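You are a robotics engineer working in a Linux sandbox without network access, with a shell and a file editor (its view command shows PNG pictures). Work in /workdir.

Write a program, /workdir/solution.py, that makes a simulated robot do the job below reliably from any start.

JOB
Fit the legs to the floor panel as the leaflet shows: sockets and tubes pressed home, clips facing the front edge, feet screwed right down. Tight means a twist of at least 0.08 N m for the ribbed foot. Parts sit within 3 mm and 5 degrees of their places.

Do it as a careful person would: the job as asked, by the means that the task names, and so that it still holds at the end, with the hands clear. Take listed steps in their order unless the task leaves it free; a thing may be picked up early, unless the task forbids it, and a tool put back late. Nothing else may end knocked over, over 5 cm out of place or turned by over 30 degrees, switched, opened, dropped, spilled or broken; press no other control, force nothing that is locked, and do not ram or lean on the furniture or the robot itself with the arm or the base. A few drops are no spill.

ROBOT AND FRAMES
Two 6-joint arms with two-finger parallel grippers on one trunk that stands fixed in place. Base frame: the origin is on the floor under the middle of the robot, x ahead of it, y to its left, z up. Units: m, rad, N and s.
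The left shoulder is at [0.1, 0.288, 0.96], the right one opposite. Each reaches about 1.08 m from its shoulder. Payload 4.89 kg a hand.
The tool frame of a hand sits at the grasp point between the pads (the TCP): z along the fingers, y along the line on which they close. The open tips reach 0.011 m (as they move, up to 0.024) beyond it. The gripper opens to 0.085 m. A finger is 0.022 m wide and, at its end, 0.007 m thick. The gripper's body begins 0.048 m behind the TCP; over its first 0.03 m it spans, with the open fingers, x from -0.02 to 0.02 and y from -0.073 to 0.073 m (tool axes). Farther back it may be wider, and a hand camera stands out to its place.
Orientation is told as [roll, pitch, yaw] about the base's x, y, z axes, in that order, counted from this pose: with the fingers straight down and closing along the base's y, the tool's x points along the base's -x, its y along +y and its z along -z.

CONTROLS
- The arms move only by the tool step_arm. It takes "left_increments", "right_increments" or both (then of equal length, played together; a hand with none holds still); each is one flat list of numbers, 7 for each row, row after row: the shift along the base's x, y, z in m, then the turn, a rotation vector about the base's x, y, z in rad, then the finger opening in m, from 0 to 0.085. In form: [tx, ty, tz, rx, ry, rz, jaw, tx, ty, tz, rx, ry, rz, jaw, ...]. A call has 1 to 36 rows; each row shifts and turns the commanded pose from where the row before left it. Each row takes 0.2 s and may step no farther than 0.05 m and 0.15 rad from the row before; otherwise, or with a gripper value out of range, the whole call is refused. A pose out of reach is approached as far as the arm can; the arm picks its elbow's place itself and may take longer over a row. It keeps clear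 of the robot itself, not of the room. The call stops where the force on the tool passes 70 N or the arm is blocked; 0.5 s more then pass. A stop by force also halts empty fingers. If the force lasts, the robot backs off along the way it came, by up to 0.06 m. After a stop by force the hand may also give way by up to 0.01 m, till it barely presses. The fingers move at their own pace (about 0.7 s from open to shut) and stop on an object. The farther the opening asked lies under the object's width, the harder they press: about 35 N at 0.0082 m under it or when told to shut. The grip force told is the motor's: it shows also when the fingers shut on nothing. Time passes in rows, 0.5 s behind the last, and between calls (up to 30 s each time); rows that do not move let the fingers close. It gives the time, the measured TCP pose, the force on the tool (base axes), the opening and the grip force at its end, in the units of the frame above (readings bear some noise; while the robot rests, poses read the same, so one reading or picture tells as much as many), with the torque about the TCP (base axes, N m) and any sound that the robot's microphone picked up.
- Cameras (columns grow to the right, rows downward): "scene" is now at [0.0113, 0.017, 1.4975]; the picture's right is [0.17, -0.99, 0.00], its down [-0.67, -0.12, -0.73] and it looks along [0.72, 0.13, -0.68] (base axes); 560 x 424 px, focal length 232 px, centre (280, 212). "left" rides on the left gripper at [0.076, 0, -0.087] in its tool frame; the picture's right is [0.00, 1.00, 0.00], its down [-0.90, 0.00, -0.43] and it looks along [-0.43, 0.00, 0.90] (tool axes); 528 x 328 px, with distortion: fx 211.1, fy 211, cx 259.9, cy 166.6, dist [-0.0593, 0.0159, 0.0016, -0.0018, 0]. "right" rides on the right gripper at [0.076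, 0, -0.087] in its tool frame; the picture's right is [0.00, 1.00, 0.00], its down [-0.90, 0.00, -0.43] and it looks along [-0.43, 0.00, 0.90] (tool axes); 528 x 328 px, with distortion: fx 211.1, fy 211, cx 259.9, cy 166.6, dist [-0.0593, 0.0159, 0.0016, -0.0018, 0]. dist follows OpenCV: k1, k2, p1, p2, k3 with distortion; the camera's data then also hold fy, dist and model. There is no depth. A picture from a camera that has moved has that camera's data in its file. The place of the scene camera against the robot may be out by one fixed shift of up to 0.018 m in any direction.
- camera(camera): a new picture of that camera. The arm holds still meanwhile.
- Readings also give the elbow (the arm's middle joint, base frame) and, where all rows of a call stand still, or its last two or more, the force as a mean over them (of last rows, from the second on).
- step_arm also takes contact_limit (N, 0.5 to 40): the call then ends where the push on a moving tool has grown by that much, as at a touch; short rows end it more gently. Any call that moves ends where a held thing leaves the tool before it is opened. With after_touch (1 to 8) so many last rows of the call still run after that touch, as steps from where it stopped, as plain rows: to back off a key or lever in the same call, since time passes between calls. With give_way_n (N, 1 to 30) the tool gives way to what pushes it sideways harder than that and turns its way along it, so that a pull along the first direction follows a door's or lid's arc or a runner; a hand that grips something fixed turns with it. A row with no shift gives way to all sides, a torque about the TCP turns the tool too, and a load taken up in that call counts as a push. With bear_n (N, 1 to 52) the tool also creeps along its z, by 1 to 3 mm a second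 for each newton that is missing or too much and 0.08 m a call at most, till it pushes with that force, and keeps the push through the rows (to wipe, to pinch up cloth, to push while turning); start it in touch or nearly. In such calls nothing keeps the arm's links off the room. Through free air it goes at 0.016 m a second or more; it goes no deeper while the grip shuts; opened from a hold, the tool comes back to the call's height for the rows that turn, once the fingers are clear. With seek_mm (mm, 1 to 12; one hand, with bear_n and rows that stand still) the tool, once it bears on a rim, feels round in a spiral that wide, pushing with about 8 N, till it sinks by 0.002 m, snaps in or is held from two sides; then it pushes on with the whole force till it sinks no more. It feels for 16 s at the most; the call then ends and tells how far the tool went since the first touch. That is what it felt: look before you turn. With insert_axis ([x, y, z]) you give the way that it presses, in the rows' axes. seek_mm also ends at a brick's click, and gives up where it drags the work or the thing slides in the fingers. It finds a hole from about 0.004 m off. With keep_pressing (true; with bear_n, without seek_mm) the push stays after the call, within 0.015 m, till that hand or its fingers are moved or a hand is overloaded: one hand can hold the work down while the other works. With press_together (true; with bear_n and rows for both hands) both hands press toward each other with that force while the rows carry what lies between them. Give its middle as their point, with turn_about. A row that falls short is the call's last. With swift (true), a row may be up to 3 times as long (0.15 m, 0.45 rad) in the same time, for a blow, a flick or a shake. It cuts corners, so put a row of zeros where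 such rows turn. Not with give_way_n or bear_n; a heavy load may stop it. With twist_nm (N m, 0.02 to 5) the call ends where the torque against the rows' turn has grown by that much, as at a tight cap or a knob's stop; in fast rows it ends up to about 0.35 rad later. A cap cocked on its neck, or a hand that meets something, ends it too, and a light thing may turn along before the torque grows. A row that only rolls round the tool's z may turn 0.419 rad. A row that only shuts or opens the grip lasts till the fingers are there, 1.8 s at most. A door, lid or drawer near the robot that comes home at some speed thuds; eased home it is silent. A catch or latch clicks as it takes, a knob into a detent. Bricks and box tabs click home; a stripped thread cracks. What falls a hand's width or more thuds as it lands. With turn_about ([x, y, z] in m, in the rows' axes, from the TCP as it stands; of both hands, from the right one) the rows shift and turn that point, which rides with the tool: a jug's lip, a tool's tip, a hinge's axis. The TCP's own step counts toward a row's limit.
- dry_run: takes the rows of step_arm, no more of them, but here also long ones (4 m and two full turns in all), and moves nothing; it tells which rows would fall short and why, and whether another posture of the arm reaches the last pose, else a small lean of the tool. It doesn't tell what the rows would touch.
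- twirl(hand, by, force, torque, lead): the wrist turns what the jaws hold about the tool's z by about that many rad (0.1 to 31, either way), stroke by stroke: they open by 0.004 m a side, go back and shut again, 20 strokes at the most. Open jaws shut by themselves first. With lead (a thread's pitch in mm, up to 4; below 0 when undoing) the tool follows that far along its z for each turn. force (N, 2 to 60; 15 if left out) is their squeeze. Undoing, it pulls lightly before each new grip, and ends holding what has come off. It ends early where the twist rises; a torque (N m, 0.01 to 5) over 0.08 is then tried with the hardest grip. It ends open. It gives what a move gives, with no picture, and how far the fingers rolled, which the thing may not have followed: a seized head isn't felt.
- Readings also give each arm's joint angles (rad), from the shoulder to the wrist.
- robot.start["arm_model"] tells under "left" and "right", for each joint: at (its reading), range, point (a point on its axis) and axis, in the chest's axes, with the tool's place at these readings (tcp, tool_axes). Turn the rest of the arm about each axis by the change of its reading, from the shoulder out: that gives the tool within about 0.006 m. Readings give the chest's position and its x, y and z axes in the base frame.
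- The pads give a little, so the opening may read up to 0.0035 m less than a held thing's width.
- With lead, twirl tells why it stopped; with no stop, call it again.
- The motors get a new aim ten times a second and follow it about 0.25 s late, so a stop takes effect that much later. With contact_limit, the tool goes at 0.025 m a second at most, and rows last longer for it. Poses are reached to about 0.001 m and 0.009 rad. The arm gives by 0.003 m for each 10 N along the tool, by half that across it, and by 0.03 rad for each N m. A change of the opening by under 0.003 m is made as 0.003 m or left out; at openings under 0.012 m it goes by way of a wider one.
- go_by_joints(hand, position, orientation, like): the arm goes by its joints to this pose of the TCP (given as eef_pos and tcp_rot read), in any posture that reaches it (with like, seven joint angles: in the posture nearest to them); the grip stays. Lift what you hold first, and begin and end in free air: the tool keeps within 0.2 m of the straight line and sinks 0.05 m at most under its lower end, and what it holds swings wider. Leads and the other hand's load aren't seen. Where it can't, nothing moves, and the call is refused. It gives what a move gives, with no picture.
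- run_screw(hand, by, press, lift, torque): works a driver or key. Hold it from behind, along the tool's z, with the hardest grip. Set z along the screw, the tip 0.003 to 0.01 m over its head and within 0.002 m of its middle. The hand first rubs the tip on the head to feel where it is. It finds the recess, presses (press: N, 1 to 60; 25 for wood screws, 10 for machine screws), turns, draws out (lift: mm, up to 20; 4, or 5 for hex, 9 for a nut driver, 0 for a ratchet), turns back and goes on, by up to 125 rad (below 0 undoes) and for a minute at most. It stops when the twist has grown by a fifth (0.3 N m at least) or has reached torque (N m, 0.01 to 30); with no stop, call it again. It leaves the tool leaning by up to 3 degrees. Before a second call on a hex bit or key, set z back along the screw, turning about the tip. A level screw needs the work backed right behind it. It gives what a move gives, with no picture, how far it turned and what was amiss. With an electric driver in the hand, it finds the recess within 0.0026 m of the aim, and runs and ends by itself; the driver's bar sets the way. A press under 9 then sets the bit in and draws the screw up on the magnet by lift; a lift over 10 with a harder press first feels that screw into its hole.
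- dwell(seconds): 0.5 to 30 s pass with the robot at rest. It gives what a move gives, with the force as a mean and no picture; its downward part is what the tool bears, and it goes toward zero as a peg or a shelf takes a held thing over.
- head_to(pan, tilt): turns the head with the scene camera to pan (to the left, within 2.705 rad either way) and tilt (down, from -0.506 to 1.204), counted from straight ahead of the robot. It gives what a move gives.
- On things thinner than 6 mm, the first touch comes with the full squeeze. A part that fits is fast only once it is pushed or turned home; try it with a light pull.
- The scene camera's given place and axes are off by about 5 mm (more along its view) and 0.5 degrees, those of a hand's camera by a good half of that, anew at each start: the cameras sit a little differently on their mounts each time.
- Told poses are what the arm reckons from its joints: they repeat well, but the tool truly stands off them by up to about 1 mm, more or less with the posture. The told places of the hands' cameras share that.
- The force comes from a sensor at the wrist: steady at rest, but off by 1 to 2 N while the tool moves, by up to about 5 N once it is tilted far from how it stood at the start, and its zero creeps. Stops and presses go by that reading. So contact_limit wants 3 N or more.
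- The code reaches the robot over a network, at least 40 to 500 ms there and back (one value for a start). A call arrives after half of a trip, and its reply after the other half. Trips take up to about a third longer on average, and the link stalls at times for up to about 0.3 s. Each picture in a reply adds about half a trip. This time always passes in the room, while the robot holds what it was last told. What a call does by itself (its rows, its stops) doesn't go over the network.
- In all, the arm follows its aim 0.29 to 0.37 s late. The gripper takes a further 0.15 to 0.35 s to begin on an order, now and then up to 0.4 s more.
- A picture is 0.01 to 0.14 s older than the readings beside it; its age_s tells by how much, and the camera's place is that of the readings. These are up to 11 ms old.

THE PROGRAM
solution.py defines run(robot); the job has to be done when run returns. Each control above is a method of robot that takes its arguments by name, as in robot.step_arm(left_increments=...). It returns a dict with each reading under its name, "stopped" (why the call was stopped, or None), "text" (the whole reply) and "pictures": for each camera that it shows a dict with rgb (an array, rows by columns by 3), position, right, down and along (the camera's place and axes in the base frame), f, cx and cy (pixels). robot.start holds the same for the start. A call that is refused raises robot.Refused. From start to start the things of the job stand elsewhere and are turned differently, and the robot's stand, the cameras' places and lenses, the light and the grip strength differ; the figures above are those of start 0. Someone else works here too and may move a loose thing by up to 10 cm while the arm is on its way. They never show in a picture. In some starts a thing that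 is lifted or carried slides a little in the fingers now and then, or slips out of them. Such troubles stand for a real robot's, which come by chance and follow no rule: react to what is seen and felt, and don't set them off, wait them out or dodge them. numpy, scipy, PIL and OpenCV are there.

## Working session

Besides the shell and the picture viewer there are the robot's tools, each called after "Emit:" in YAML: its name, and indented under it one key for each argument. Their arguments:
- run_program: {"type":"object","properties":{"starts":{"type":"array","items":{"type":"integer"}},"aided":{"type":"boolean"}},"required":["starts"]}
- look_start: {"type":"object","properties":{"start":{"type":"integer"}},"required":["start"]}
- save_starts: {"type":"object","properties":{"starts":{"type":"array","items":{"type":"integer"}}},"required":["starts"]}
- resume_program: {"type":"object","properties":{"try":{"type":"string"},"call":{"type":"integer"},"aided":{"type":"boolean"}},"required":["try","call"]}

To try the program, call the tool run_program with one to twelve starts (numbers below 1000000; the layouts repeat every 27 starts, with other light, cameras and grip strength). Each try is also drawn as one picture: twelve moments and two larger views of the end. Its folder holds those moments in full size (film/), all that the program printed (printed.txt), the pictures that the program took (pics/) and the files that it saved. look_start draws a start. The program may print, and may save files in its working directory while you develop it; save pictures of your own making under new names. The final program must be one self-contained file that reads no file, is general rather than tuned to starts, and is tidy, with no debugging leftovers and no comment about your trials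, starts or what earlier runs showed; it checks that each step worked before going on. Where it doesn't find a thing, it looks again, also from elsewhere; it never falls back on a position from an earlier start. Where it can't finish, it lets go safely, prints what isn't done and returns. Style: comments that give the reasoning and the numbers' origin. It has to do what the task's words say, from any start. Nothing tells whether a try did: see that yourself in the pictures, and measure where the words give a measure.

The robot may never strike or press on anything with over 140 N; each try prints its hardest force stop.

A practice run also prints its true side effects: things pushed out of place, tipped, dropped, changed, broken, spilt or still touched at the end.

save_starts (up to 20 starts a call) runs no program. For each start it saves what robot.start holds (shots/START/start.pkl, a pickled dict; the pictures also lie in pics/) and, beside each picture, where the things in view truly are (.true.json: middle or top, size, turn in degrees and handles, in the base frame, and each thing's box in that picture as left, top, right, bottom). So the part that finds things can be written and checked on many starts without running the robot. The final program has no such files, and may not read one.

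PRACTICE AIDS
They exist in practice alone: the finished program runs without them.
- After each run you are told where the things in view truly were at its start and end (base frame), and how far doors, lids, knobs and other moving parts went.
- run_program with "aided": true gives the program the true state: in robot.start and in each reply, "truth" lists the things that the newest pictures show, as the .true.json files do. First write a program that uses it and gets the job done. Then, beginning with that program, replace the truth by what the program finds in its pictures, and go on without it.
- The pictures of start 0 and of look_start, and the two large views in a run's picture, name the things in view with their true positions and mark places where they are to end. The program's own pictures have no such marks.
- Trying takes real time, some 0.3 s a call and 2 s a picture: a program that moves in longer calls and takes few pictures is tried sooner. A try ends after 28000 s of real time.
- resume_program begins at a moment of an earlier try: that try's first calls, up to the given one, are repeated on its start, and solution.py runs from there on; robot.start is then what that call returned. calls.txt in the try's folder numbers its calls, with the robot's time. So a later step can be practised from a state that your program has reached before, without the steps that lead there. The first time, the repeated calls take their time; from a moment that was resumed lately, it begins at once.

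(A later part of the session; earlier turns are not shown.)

Emit:
run_program:
  starts: [225,228,300,301,302,303,304,305,306,307,308,309]
  aided: false

```text
start 225: the program ran to its end; ended at 1508 s after 592 calls; force stops 0; side effects: none; picture: runs/059_start225/film.png
truly, at the start (base frame, m): plinth clip middle [0.913, 0.598, 0.766], turned -90.0 degrees; plinth clip middle [0.913, -0.158, 0.766], turned -90.0 degrees; leg socket middle [0.727, 0.482, 0.771], turned -90.0 degrees; leg tube middle [0.915, 0.46, 0.804], turned -90.0 degrees; ribbed foot middle [0.82, 0.482, 0.778], turned -90.0 degrees; leg socket middle [0.727, 0.577, 0.771], turned -90.0 degrees; leg tube middle [0.915, 0.525, 0.804], turned -90.0 degrees; ribbed foot middle [0.82, 0.577, 0.778], turned -90.0 degrees; leg socket middle [0.727, -0.042, 0.771], turned -90.0 degrees; leg tube middle [0.915, -0.02, 0.804], turned -90.0 degrees; ribbed foot middle [0.82, -0.042, 0.778], turned -90.0 degrees; leg socket middle [0.727, -0.137, 0.771], turned -90.0 degrees; leg tube middle [0.915, -0.085, 0.804], turned -90.0 degrees; ribbed foot middle [0.82, -0.137, 0.778], turned -90.0 degrees
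truly, at the end (base frame, m): plinth clip middle [0.743, 0.355, 0.81], turned -92.0 degrees; plinth clip middle [0.742, 0.085, 0.81], turned -89.0 degrees; leg socket middle [0.89, 0.355, 0.778], turned -99.0 degrees; leg tube middle [0.889, 0.355, 0.827], turned -120.0 degrees; ribbed foot middle [0.889, 0.355, 0.881], turned -101.0 degrees; leg socket middle [0.75, 0.355, 0.778], turned -109.0 degrees; leg tube middle [0.75, 0.355, 0.827], turned -103.0 degrees; ribbed foot middle [0.75, 0.355, 0.881], turned -107.0 degrees; leg socket middle [0.89, 0.085, 0.778], turned -77.0 degrees; leg tube middle [0.89, 0.084, 0.827], turned -76.0 degrees; ribbed foot middle [0.89, 0.084, 0.881], turned -83.0 degrees; leg socket middle [0.75, 0.085, 0.778], turned -78.0 degrees; leg tube middle [0.75, 0.085, 0.827], turned -117.0 degrees; ribbed foot middle [0.75, 0.085, 0.881], turned -116.0 degrees
All four legs are fitted.

start 228: the program ran to its end; ended at 1673 s after 620 calls; force stops 0; side effects: none; picture: runs/059_start228/film.png
truly, at the start (base frame, m): plinth clip middle [0.913, 0.548, 0.766], turned -90.0 degrees; plinth clip middle [0.927, -0.194, 0.766], turned -90.0 degrees; leg socket middle [0.727, 0.432, 0.771], turned -90.0 degrees; leg tube middle [0.915, 0.41, 0.804], turned -90.0 degrees; ribbed foot middle [0.82, 0.432, 0.778], turned -90.0 degrees; leg socket middle [0.727, 0.527, 0.771], turned -90.0 degrees; leg tube middle [0.915, 0.475, 0.804], turned -90.0 degrees; ribbed foot middle [0.82, 0.527, 0.778], turned -90.0 degrees; leg socket middle [0.727, -0.092, 0.771], turned -90.0 degrees; leg tube middle [0.915, -0.07, 0.804], turned -90.0 degrees; ribbed foot middle [0.82, -0.092, 0.778], turned -90.0 degrees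; leg socket middle [0.727, -0.187, 0.771], turned -90.0 degrees; leg tube middle [0.915, -0.135, 0.804], turned -90.0 degrees; ribbed foot middle [0.82, -0.187, 0.778], turned -90.0 degrees; unit floor panel middle [0.82, 0.17, 0.761], turned -90.0 degrees; leg kit board middle [0.815, 0.17, 0.758], turned -90.0 degrees
truly, at the end (base frame, m): plinth clip middle [0.743, 0.306, 0.81], turned -92.0 degrees; plinth clip middle [0.743, 0.036, 0.81], turned -88.0 degrees; leg socket middle [0.89, 0.306, 0.778], turned -100.0 degrees; leg tube middle [0.89, 0.306, 0.827], turned -131.0 degrees; ribbed foot middle [0.89, 0.306, 0.881], turned -103.0 degrees; leg socket middle [0.75, 0.306, 0.778], turned -109.0 degrees; leg tube middle [0.75, 0.306, 0.827], turned -115.0 degrees; ribbed foot middle [0.75, 0.306, 0.881], turned -118.0 degrees; leg socket middle [0.89, 0.036, 0.778], turned -78.0 degrees; leg tube middle [0.889, 0.035, 0.827], turned -126.0 degrees; ribbed foot middle [0.889, 0.035, 0.881], turned -83.0 degrees; leg socket middle [0.75, 0.036, 0.778], turned -81.0 degrees; leg tube middle [0.749, 0.036, 0.827], turned -83.0 degrees; ribbed foot middle [0.749, 0.036, 0.881], turned -83.0 degrees
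Trouble: the clip is no longer where it was
Trouble: the clip slipped out of the fingers
All four legs are fitted.

start 300: the program ran to its end; ended at 1618 s after 659 calls; force stops 0; side effects: none; picture: runs/059_start300/film.png
truly, at the start (base frame, m): plinth clip middle [0.913, 0.548, 0.766], turned -90.0 degrees; plinth clip middle [0.898, -0.224, 0.766], turned -179.0 degrees; leg socket middle [0.727, 0.432, 0.771], turned -90.0 degrees; leg tube middle [0.915, 0.41, 0.804], turned -90.0 degrees; ribbed foot middle [0.82, 0.432, 0.778], turned -90.0 degrees; leg socket middle [0.727, 0.527, 0.771], turned -90.0 degrees; leg tube middle [0.915, 0.475, 0.804], turned -90.0 degrees; ribbed foot middle [0.82, 0.527, 0.778], turned -90.0 degrees; leg socket middle [0.727, -0.092, 0.771], turned -90.0 degrees; leg tube middle [0.915, -0.07, 0.804], turned -90.0 degrees; ribbed foot middle [0.82, -0.092, 0.778], turned -90.0 degrees; leg socket middle [0.727, -0.187, 0.771], turned -90.0 degrees; leg tube middle [0.915, -0.135, 0.804], turned -90.0 degrees; ribbed foot middle [0.82, -0.187, 0.778], turned -90.0 degrees; unit floor panel middle [0.82, 0.17, 0.761], turned -90.0 degrees; leg kit board middle [0.815, 0.17, 0.758], turned -90.0 degrees
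truly, at the end (base frame, m): plinth clip middle [0.744, 0.305, 0.81], turned -92.0 degrees; plinth clip middle [0.743, 0.035, 0.81], turned -91.0 degrees; leg socket middle [0.89, 0.304, 0.778], turned -100.0 degrees; leg tube middle [0.89, 0.304, 0.827], turned 139.0 degrees; ribbed foot middle [0.89, 0.304, 0.881], turned 167.0 degrees; leg socket middle [0.75, 0.305, 0.778], turned -108.0 degrees; leg tube middle [0.75, 0.305, 0.827], turned -103.0 degrees; ribbed foot middle [0.75, 0.305, 0.881], turned -107.0 degrees; leg socket middle [0.89, 0.034, 0.778], turned -78.0 degrees; leg tube middle [0.89, 0.034, 0.827], turned -116.0 degrees; ribbed foot middle [0.89, 0.034, 0.881], turned -83.0 degrees; leg socket middle [0.75, 0.035, 0.778], turned -81.0 degrees; leg tube middle [0.75, 0.035, 0.827], turned -88.0 degrees; ribbed foot middle [0.75, 0.035, 0.881], turned -88.0 degrees
All four legs are fitted.

start 301: the program ran to its end; ended at 2706 s after 1160 calls; force stops 0; side effects: none; picture: runs/059_start301/film.png
truly, at the start (base frame, m): plinth clip middle [0.905, 0.559, 0.766], turned 96.0 degrees; plinth clip middle [0.913, -0.208, 0.766], turned -90.0 degrees; leg socket middle [0.727, 0.432, 0.771], turned -90.0 degrees; leg tube middle [0.915, 0.41, 0.804], turned -90.0 degrees; ribbed foot middle [0.82, 0.432, 0.778], turned -90.0 degrees; leg socket middle [0.727, 0.527, 0.771], turned -90.0 degrees; leg tube middle [0.915, 0.475, 0.804], turned -90.0 degrees; ribbed foot middle [0.82, 0.527, 0.778], turned -90.0 degrees; leg socket middle [0.727, -0.092, 0.771], turned -90.0 degrees; leg tube middle [0.915, -0.07, 0.804], turned -90.0 degrees; ribbed foot middle [0.82, -0.092, 0.778], turned -90.0 degrees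; leg socket middle [0.727, -0.187, 0.771], turned -90.0 degrees; leg tube middle [0.915, -0.135, 0.804], turned -90.0 degrees; ribbed foot middle [0.82, -0.187, 0.778], turned -90.0 degrees; unit floor panel middle [0.82, 0.17, 0.761], turned -90.0 degrees; leg kit board middle [0.815, 0.17, 0.758], turned -90.0 degrees
truly, at the end (base frame, m): plinth clip middle [0.744, 0.305, 0.81], turned -89.0 degrees; plinth clip middle [0.744, 0.035, 0.81], turned -91.0 degrees; leg socket middle [0.89, 0.305, 0.778], turned -100.0 degrees; leg tube middle [0.89, 0.305, 0.827], turned 82.0 degrees; ribbed foot middle [0.89, 0.305, 0.881], turned 110.0 degrees; leg socket middle [0.75, 0.305, 0.778], turned -108.0 degrees; leg tube middle [0.75, 0.305, 0.827], turned -162.0 degrees; ribbed foot middle [0.75, 0.305, 0.881], turned -164.0 degrees; leg socket middle [0.891, 0.035, 0.778], turned -77.0 degrees; leg tube middle [0.891, 0.035, 0.827], turned 169.0 degrees; ribbed foot middle [0.891, 0.035, 0.881], turned -157.0 degrees; leg socket middle [0.751, 0.035, 0.778], turned -76.0 degrees; leg tube middle [0.751, 0.035, 0.827], turned 129.0 degrees; ribbed foot middle [0.751, 0.035, 0.881], turned 129.0 degrees
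Trouble: the rear right foot does not come tight
All four legs are fitted.

start 302: the program ran to its end; ended at 1989 s after 722 calls; force stops 0; side effects: none; picture: runs/059_start302/film.png
truly, at the start (base frame, m): plinth clip middle [0.913, 0.548, 0.766], turned -90.0 degrees; plinth clip middle [0.913, -0.208, 0.766], turned -90.0 degrees; leg socket middle [0.727, 0.432, 0.771], turned -90.0 degrees; leg tube middle [0.915, 0.41, 0.804], turned -90.0 degrees; ribbed foot middle [0.82, 0.432, 0.778], turned -90.0 degrees; leg socket middle [0.727, 0.527, 0.771], turned -90.0 degrees; leg tube middle [0.915, 0.475, 0.804], turned -90.0 degrees; ribbed foot middle [0.82, 0.527, 0.778], turned -90.0 degrees; leg socket middle [0.727, -0.092, 0.771], turned -90.0 degrees; leg tube middle [0.915, -0.07, 0.804], turned -90.0 degrees; ribbed foot middle [0.82, -0.092, 0.778], turned -90.0 degrees; leg socket middle [0.727, -0.187, 0.771], turned -90.0 degrees; leg tube middle [0.915, -0.135, 0.804], turned -90.0 degrees; ribbed foot middle [0.82, -0.187, 0.778], turned -90.0 degrees
truly, at the end (base frame, m): plinth clip middle [0.743, 0.306, 0.81], turned -89.0 degrees; plinth clip middle [0.743, 0.036, 0.81], turned -90.0 degrees; leg socket middle [0.89, 0.306, 0.778], turned -100.0 degrees; leg tube middle [0.89, 0.306, 0.827], turned 61.0 degrees; ribbed foot middle [0.89, 0.306, 0.881], turned 88.0 degrees; leg socket middle [0.75, 0.306, 0.778], turned -108.0 degrees; leg tube middle [0.749, 0.306, 0.827], turned -105.0 degrees; ribbed foot middle [0.749, 0.306, 0.881], turned -107.0 degrees; leg socket middle [0.89, 0.036, 0.778], turned -77.0 degrees; leg tube middle [0.89, 0.036, 0.827], turned -129.0 degrees; ribbed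 foot middle [0.89, 0.036, 0.881], turned -85.0 degrees; leg socket middle [0.75, 0.036, 0.778], turned -76.0 degrees; leg tube middle [0.75, 0.036, 0.827], turned 121.0 degrees; ribbed foot middle [0.75, 0.036, 0.881], turned 121.0 degrees
All four legs are fitted.

start 303: the program ran to its end; ended at 1479 s after 600 calls; force stops 0; side effects: none; picture: runs/059_start303/film.png
truly, at the start (base frame, m): plinth clip middle [0.902, 0.553, 0.766], turned -103.0 degrees; plinth clip middle [0.913, -0.208, 0.766], turned -90.0 degrees; leg socket middle [0.727, 0.432, 0.771], turned -90.0 degrees; leg tube middle [0.915, 0.41, 0.804], turned -90.0 degrees; ribbed foot middle [0.82, 0.432, 0.778], turned -90.0 degrees; leg socket middle [0.727, 0.527, 0.771], turned -90.0 degrees; leg tube middle [0.915, 0.475, 0.804], turned -90.0 degrees; ribbed foot middle [0.82, 0.527, 0.778], turned -90.0 degrees; leg socket middle [0.727, -0.092, 0.771], turned -90.0 degrees; leg tube middle [0.915, -0.07, 0.804], turned -90.0 degrees; ribbed foot middle [0.82, -0.092, 0.778], turned -90.0 degrees; leg socket middle [0.727, -0.187, 0.771], turned -90.0 degrees; leg tube middle [0.915, -0.135, 0.804], turned -90.0 degrees; ribbed foot middle [0.82, -0.187, 0.778], turned -90.0 degrees; unit floor panel middle [0.82, 0.17, 0.761], turned -90.0 degrees; leg kit board middle [0.815, 0.17, 0.758], turned -90.0 degrees
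truly, at the end (base frame, m): plinth clip middle [0.743, 0.306, 0.81], turned -92.0 degrees; plinth clip middle [0.743, 0.036, 0.81], turned -92.0 degrees; leg socket middle [0.89, 0.305, 0.778], turned -100.0 degrees; leg tube middle [0.89, 0.305, 0.827], turned -129.0 degrees; ribbed foot middle [0.89, 0.305, 0.881], turned -101.0 degrees; leg socket middle [0.75, 0.306, 0.778], turned -107.0 degrees; leg tube middle [0.75, 0.306, 0.827], turned -105.0 degrees; ribbed foot middle [0.75, 0.306, 0.881], turned -109.0 degrees; leg socket middle [0.889, 0.035, 0.778], turned -78.0 degrees; leg tube middle [0.889, 0.035, 0.827], turned -115.0 degrees; ribbed foot middle [0.889, 0.035, 0.881], turned -81.0 degrees; leg socket middle [0.749, 0.036, 0.778], turned -77.0 degrees; leg tube middle [0.749, 0.036, 0.827], turned -79.0 degrees; ribbed foot middle [0.749, 0.036, 0.881], turned -78.0 degrees
All four legs are fitted.

start 304: the program ran to its end; ended at 1798 s after 616 calls; force stops 0; side effects: none; picture: runs/059_start304/film.png
truly, at the start (base frame, m): plinth clip middle [0.913, 0.548, 0.766], turned -90.0 degrees; plinth clip middle [0.935, -0.225, 0.766], turned -146.0 degrees; leg socket middle [0.727, 0.432, 0.771], turned -90.0 degrees; leg tube middle [0.896, 0.38, 0.768], turned -83.0 degrees; ribbed foot middle [0.82, 0.432, 0.778], turned -90.0 degrees; leg socket middle [0.727, 0.527, 0.771], turned -90.0 degrees; leg tube middle [0.915, 0.475, 0.804], turned -90.0 degrees; ribbed foot middle [0.82, 0.527, 0.778], turned -90.0 degrees; leg socket middle [0.727, -0.092, 0.771], turned -90.0 degrees; leg tube middle [0.915, -0.07, 0.804], turned -90.0 degrees; ribbed foot middle [0.82, -0.092, 0.778], turned -90.0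 degrees; leg socket middle [0.727, -0.187, 0.771], turned -90.0 degrees; leg tube middle [0.915, -0.135, 0.804], turned -90.0 degrees; ribbed foot middle [0.82, -0.187, 0.778], turned -90.0 degrees; unit floor panel middle [0.82, 0.17, 0.761], turned -90.0 degrees; leg kit board middle [0.815, 0.17, 0.758], turned -90.0 degrees
truly, at the end (base frame, m): plinth clip middle [0.743, 0.306, 0.81], turned -90.0 degrees; plinth clip middle [0.742, 0.035, 0.81], turned -91.0 degrees; leg socket middle [0.89, 0.306, 0.778], turned -100.0 degrees; leg tube middle [0.89, 0.036, 0.827], turned 146.0 degrees; ribbed foot middle [0.889, 0.306, 0.881], turned -102.0 degrees; leg socket middle [0.75, 0.306, 0.778], turned -108.0 degrees; leg tube middle [0.889, 0.306, 0.827], turned -105.0 degrees; ribbed foot middle [0.749, 0.306, 0.881], turned -110.0 degrees; leg socket middle [0.889, 0.036, 0.778], turned -78.0 degrees; leg tube middle [0.749, 0.036, 0.827], turned -151.0 degrees; ribbed foot middle [0.89, 0.036, 0.881], turned -82.0 degrees; leg socket middle [0.749, 0.036, 0.778], turned -77.0 degrees; leg tube middle [0.749, 0.306, 0.827], turned -72.0 degrees; ribbed foot middle [0.749, 0.036, 0.881], turned -120.0 degrees
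truly, parts that move: laser bracket slides from 0 (shut) to 160 (open) mm: -0 at the start, -0 to -0 on the way, -0 at the end; laser pole crank turns from 0 (shut) to 2880 (open) degrees: -0 at the start, -0 to -0 on the way, -0 at the end
All four legs are fitted.

start 305: the program ran to its end; ended at 1444 s after 524 calls; force stops 0; side effects: none; picture: runs/059_start305/film.png
truly, at the start (base frame, m): plinth clip middle [0.913, 0.548, 0.766], turned -90.0 degrees; plinth clip middle [0.919, -0.193, 0.766], turned -87.0 degrees; leg socket middle [0.727, 0.432, 0.771], turned -90.0 degrees; leg tube middle [0.915, 0.41, 0.804], turned -90.0 degrees; ribbed foot middle [0.82, 0.432, 0.778], turned -90.0 degrees; leg socket middle [0.727, 0.527, 0.771], turned -90.0 degrees; leg tube middle [0.915, 0.475, 0.804], turned -90.0 degrees; ribbed foot middle [0.82, 0.527, 0.778], turned -90.0 degrees; leg socket middle [0.727, -0.092, 0.771], turned -90.0 degrees; leg tube middle [0.915, -0.07, 0.804], turned -90.0 degrees; ribbed foot middle [0.82, -0.092, 0.778], turned -90.0 degrees; leg socket middle [0.727, -0.187, 0.771], turned -90.0 degrees; leg tube middle [0.915, -0.135, 0.804], turned -90.0 degrees; ribbed foot middle [0.82, -0.187, 0.778], turned -90.0 degrees; unit floor panel middle [0.82, 0.17, 0.761], turned -90.0 degrees; leg kit board middle [0.815, 0.17, 0.758], turned -90.0 degrees
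truly, at the end (base frame, m): plinth clip middle [0.744, 0.306, 0.81], turned -91.0 degrees; plinth clip middle [0.744, 0.035, 0.81], turned -92.0 degrees; leg socket middle [0.89, 0.305, 0.778], turned -99.0 degrees; leg tube middle [0.89, 0.305, 0.827], turned -128.0 degrees; ribbed foot middle [0.89, 0.305, 0.881], turned -99.0 degrees; leg socket middle [0.75, 0.305, 0.778], turned -108.0 degrees; leg tube middle [0.75, 0.306, 0.827], turned -106.0 degrees; ribbed foot middle [0.75, 0.306, 0.881], turned -110.0 degrees; leg socket middle [0.891, 0.035, 0.778], turned -77.0 degrees; leg tube middle [0.891, 0.035, 0.827], turned 172.0 degrees; ribbed foot middle [0.891, 0.035, 0.881], turned -155.0 degrees; leg socket middle [0.751, 0.035, 0.778], turned -76.0 degrees; leg tube middle [0.751, 0.035, 0.827], turned -77.0 degrees; ribbed foot middle [0.751, 0.035, 0.881], turned -77.0 degrees
All four legs are fitted.

start 306: the program ran to its end; ended at 1576 s after 672 calls; force stops 0; side effects: none; picture: runs/059_start306/film.png
truly, at the start (base frame, m): plinth clip middle [0.913, 0.598, 0.766], turned -90.0 degrees; plinth clip middle [0.913, -0.158, 0.766], turned -90.0 degrees; leg socket middle [0.727, 0.482, 0.771], turned -90.0 degrees; leg tube middle [0.915, 0.46, 0.804], turned -90.0 degrees; ribbed foot middle [0.82, 0.482, 0.778], turned -90.0 degrees; leg socket middle [0.727, 0.577, 0.771], turned -90.0 degrees; leg tube middle [0.915, 0.525, 0.804], turned -90.0 degrees; ribbed foot middle [0.82, 0.577, 0.778], turned -90.0 degrees; leg socket middle [0.727, -0.042, 0.771], turned -90.0 degrees; leg tube middle [0.915, -0.02, 0.804], turned -90.0 degrees; ribbed foot middle [0.82, -0.042, 0.778], turned -90.0 degrees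; leg socket middle [0.727, -0.137, 0.771], turned -90.0 degrees; leg tube middle [0.915, -0.085, 0.804], turned -90.0 degrees; ribbed foot middle [0.82, -0.137, 0.778], turned -90.0 degrees; unit floor panel middle [0.82, 0.22, 0.761], turned -90.0 degrees; leg kit board middle [0.815, 0.22, 0.758], turned -90.0 degrees
truly, at the end (base frame, m): plinth clip middle [0.745, 0.355, 0.81], turned -88.0 degrees; plinth clip middle [0.744, 0.085, 0.81], turned -89.0 degrees; leg socket middle [0.891, 0.355, 0.778], turned -100.0 degrees; leg tube middle [0.891, 0.355, 0.827], turned 167.0 degrees; ribbed foot middle [0.891, 0.355, 0.881], turned -171.0 degrees; leg socket middle [0.751, 0.355, 0.778], turned -108.0 degrees; leg tube middle [0.751, 0.356, 0.827], turned -107.0 degrees; ribbed foot middle [0.751, 0.356, 0.881], turned -111.0 degrees; leg socket middle [0.891, 0.085, 0.778], turned -77.0 degrees; leg tube middle [0.891, 0.085, 0.827], turned -145.0 degrees; ribbed foot middle [0.891, 0.085, 0.881], turned -145.0 degrees; leg socket middle [0.751, 0.085, 0.778], turned -77.0 degrees; leg tube middle [0.751, 0.085, 0.827], turned 119.0 degrees; ribbed foot middle [0.751, 0.085, 0.881], turned 119.0 degrees
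All four legs are fitted.

start 307: the program ran to its end; ended at 1578 s after 622 calls; force stops 0; side effects: none; picture: runs/059_start307/film.png
truly, at the start (base frame, m): plinth clip middle [0.913, 0.548, 0.766], turned -90.0 degrees; plinth clip middle [0.913, -0.208, 0.766], turned -90.0 degrees; leg socket middle [0.727, 0.432, 0.771], turned -90.0 degrees; leg tube middle [0.915, 0.41, 0.804], turned -90.0 degrees; ribbed foot middle [0.82, 0.432, 0.778], turned -90.0 degrees; leg socket middle [0.727, 0.527, 0.771], turned -90.0 degrees; leg tube middle [0.915, 0.475, 0.804], turned -90.0 degrees; ribbed foot middle [0.82, 0.527, 0.778], turned -90.0 degrees; leg socket middle [0.727, -0.092, 0.771], turned -90.0 degrees; leg tube middle [0.915, -0.07, 0.804], turned -90.0 degrees; ribbed foot middle [0.82, -0.092, 0.778], turned -90.0 degrees; leg socket middle [0.727, -0.187, 0.771], turned -90.0 degrees; leg tube middle [0.915, -0.135, 0.804], turned -90.0 degrees; ribbed foot middle [0.82, -0.187, 0.778], turned -90.0 degrees; unit floor panel middle [0.82, 0.17, 0.761], turned -90.0 degrees
truly, at the end (base frame, m): plinth clip middle [0.743, 0.306, 0.81], turned -90.0 degrees; plinth clip middle [0.743, 0.035, 0.81], turned -89.0 degrees; leg socket middle [0.89, 0.305, 0.778], turned -99.0 degrees; leg tube middle [0.89, 0.305, 0.827], turned 124.0 degrees; ribbed foot middle [0.89, 0.305, 0.881], turned 153.0 degrees; leg socket middle [0.75, 0.305, 0.778], turned -108.0 degrees; leg tube middle [0.75, 0.305, 0.827], turned 177.0 degrees; ribbed foot middle [0.75, 0.305, 0.881], turned 173.0 degrees; leg socket middle [0.89, 0.035, 0.778], turned -77.0 degrees; leg tube middle [0.89, 0.035, 0.827], turned -126.0 degrees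; ribbed foot middle [0.89, 0.035, 0.881], turned -93.0 degrees; leg socket middle [0.75, 0.035, 0.778], turned -77.0 degrees; leg tube middle [0.75, 0.036, 0.827], turned -80.0 degrees; ribbed foot middle [0.75, 0.036, 0.881], turned -80.0 degrees
All four legs are fitted.

start 308: the program ran to its end; ended at 1570 s after 628 calls; force stops 0; side effects: none; picture: runs/059_start308/film.png
truly, at the start (base frame, m): plinth clip middle [0.913, 0.548, 0.766], turned -90.0 degrees; plinth clip middle [0.913, -0.208, 0.766], turned -90.0 degrees; leg socket middle [0.727, 0.432, 0.771], turned -90.0 degrees; leg tube middle [0.915, 0.41, 0.804], turned -90.0 degrees; ribbed foot middle [0.82, 0.432, 0.778], turned -90.0 degrees; leg socket middle [0.727, 0.527, 0.771], turned -90.0 degrees; leg tube middle [0.915, 0.475, 0.804], turned -90.0 degrees; ribbed foot middle [0.82, 0.527, 0.778], turned -90.0 degrees; leg socket middle [0.727, -0.092, 0.771], turned -90.0 degrees; leg tube middle [0.915, -0.07, 0.804], turned -90.0 degrees; ribbed foot middle [0.82, -0.092, 0.778], turned -90.0 degrees; leg socket middle [0.727, -0.187, 0.771], turned -90.0 degrees; leg tube middle [0.915, -0.135, 0.804], turned -90.0 degrees; ribbed foot middle [0.82, -0.187, 0.778], turned -90.0 degrees; unit floor panel middle [0.82, 0.17, 0.761], turned -90.0 degrees; leg kit board middle [0.815, 0.17, 0.758], turned -90.0 degrees
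truly, at the end (base frame, m): plinth clip middle [0.743, 0.306, 0.81], turned -91.0 degrees; plinth clip middle [0.743, 0.036, 0.81], turned -91.0 degrees; leg socket middle [0.89, 0.305, 0.778], turned -100.0 degrees; leg tube middle [0.89, 0.306, 0.827], turned -120.0 degrees; ribbed foot middle [0.89, 0.306, 0.881], turned -102.0 degrees; leg socket middle [0.75, 0.305, 0.778], turned -107.0 degrees; leg tube middle [0.75, 0.305, 0.827], turned 173.0 degrees; ribbed foot middle [0.75, 0.305, 0.881], turned 170.0 degrees; leg socket middle [0.89, 0.035, 0.778], turned -77.0 degrees; leg tube middle [0.89, 0.035, 0.827], turned -126.0 degrees; ribbed foot middle [0.89, 0.035, 0.881], turned -83.0 degrees; leg socket middle [0.75, 0.035, 0.778], turned -79.0 degrees; leg tube middle [0.75, 0.035, 0.827], turned -22.0 degrees; ribbed foot middle [0.75, 0.035, 0.881], turned -22.0 degrees
All four legs are fitted.

start 309: the program ran to its end; ended at 1606 s after 674 calls; force stops 0; side effects: none; picture: runs/059_start309/film.png
truly, at the start (base frame, m): plinth clip middle [0.913, 0.548, 0.766], turned -90.0 degrees; plinth clip middle [0.927, -0.194, 0.766], turned -90.0 degrees; leg socket middle [0.727, 0.432, 0.771], turned -90.0 degrees; leg tube middle [0.915, 0.41, 0.804], turned -90.0 degrees; ribbed foot middle [0.82, 0.432, 0.778], turned -90.0 degrees; leg socket middle [0.727, 0.527, 0.771], turned -90.0 degrees; leg tube middle [0.915, 0.475, 0.804], turned -90.0 degrees; ribbed foot middle [0.82, 0.527, 0.778], turned -90.0 degrees; leg socket middle [0.727, -0.092, 0.771], turned -90.0 degrees; leg tube middle [0.915, -0.07, 0.804], turned -90.0 degrees; ribbed foot middle [0.82, -0.092, 0.778], turned -90.0 degrees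; leg socket middle [0.727, -0.187, 0.771], turned -90.0 degrees; leg tube middle [0.915, -0.135, 0.804], turned -90.0 degrees; ribbed foot middle [0.82, -0.187, 0.778], turned -90.0 degrees
truly, at the end (base frame, m): plinth clip middle [0.745, 0.304, 0.81], turned -89.0 degrees; plinth clip middle [0.743, 0.036, 0.81], turned -91.0 degrees; leg socket middle [0.891, 0.304, 0.778], turned -100.0 degrees; leg tube middle [0.891, 0.304, 0.827], turned -83.0 degrees; ribbed foot middle [0.891, 0.304, 0.881], turned -55.0 degrees; leg socket middle [0.751, 0.305, 0.778], turned -108.0 degrees; leg tube middle [0.751, 0.305, 0.827], turned -143.0 degrees; ribbed foot middle [0.751, 0.305, 0.881], turned -146.0 degrees; leg socket middle [0.89, 0.034, 0.778], turned -78.0 degrees; leg tube middle [0.89, 0.034, 0.827], turned -124.0 degrees; ribbed foot middle [0.89, 0.034, 0.881], turned -81.0 degrees; leg socket middle [0.75, 0.035, 0.778], turned -76.0 degrees; leg tube middle [0.75, 0.035, 0.827], turned -122.0 degrees; ribbed foot middle [0.75, 0.035, 0.881], turned -123.0 degrees
All four legs are fitted.
```

```bash
cd /workdir && cmp solution.py old/final_v4.py && echo same && python3 -m py_compile solution.py && wc -l solution.py && grep -nE "open\(|pickle|truth|imwrite|\.save\(" solution.py; ls runs | tail -15; tail -n 30 runs/059_start301/printed.txt
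```

```text
same
1717 solution.py
058_start204
058_start225
058_start228
059_start225
059_start228
059_start300
059_start301
059_start302
059_start303
059_start304
059_start305
059_start306
059_start307
059_start308
059_start309
Trouble: the rear right foot does not come tight
All four legs are fitted.
```

View /workdir/runs/059_start301/film.png

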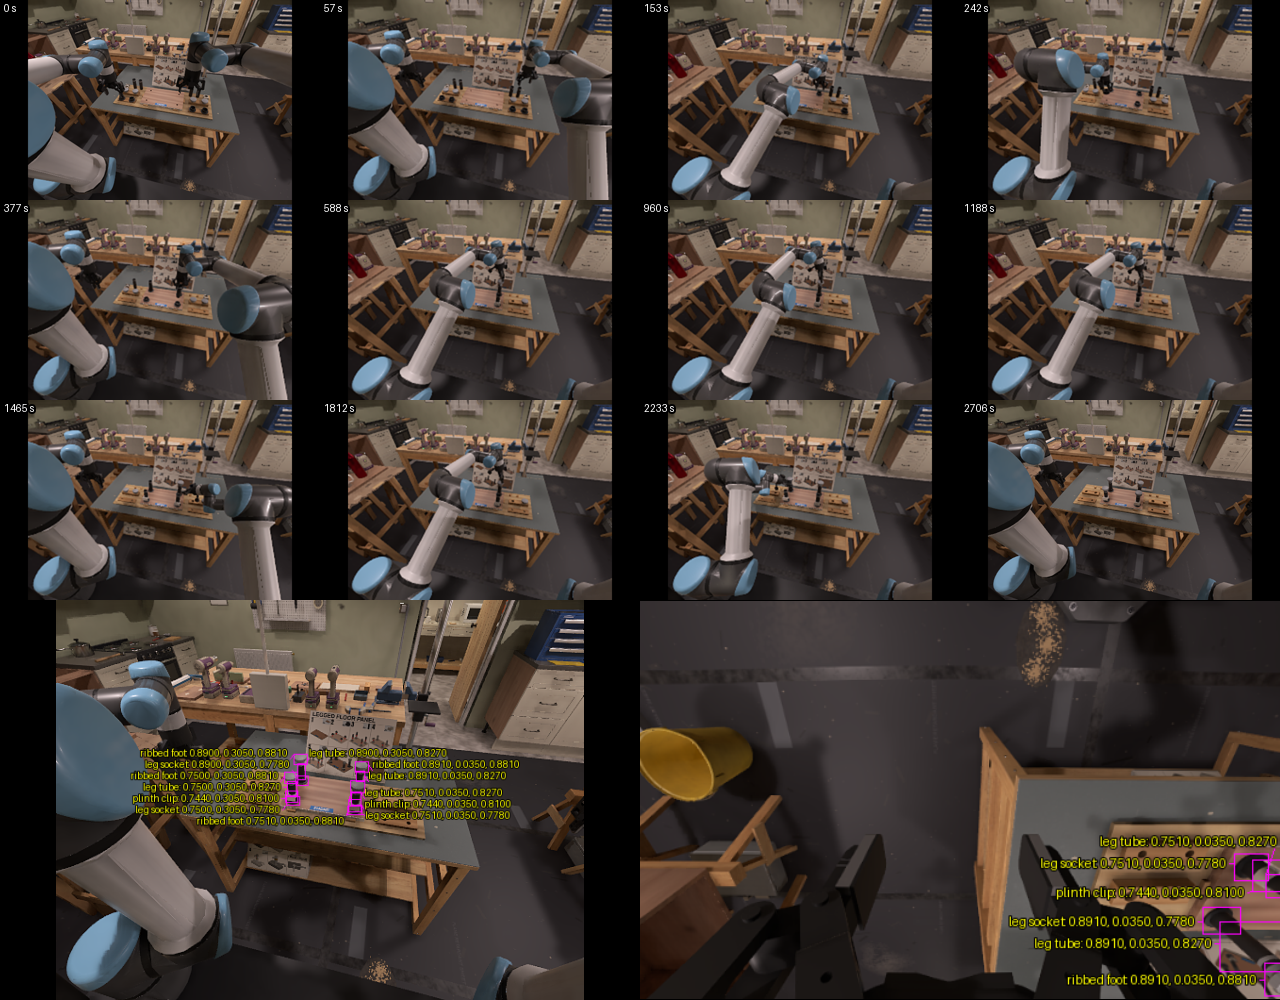

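```bash
cd /workdir && for d in runs/059_*; do echo "== $d"; cat $d/printed.txt; done
```

```text
== runs/059_start225
All four legs are fitted.
== runs/059_start228
Trouble: the clip is no longer where it was
Trouble: the clip slipped out of the fingers
All four legs are fitted.
== runs/059_start300
All four legs are fitted.
== runs/059_start301
Trouble: the rear right foot does not come tight
All four legs are fitted.
== runs/059_start302
All four legs are fitted.
== runs/059_start303
All four legs are fitted.
== runs/059_start304
All four legs are fitted.
== runs/059_start305
All four legs are fitted.
== runs/059_start306
All four legs are fitted.
== runs/059_start307
All four legs are fitted.
== runs/059_start308
All four legs are fitted.
== runs/059_start309
All four legs are fitted.
```

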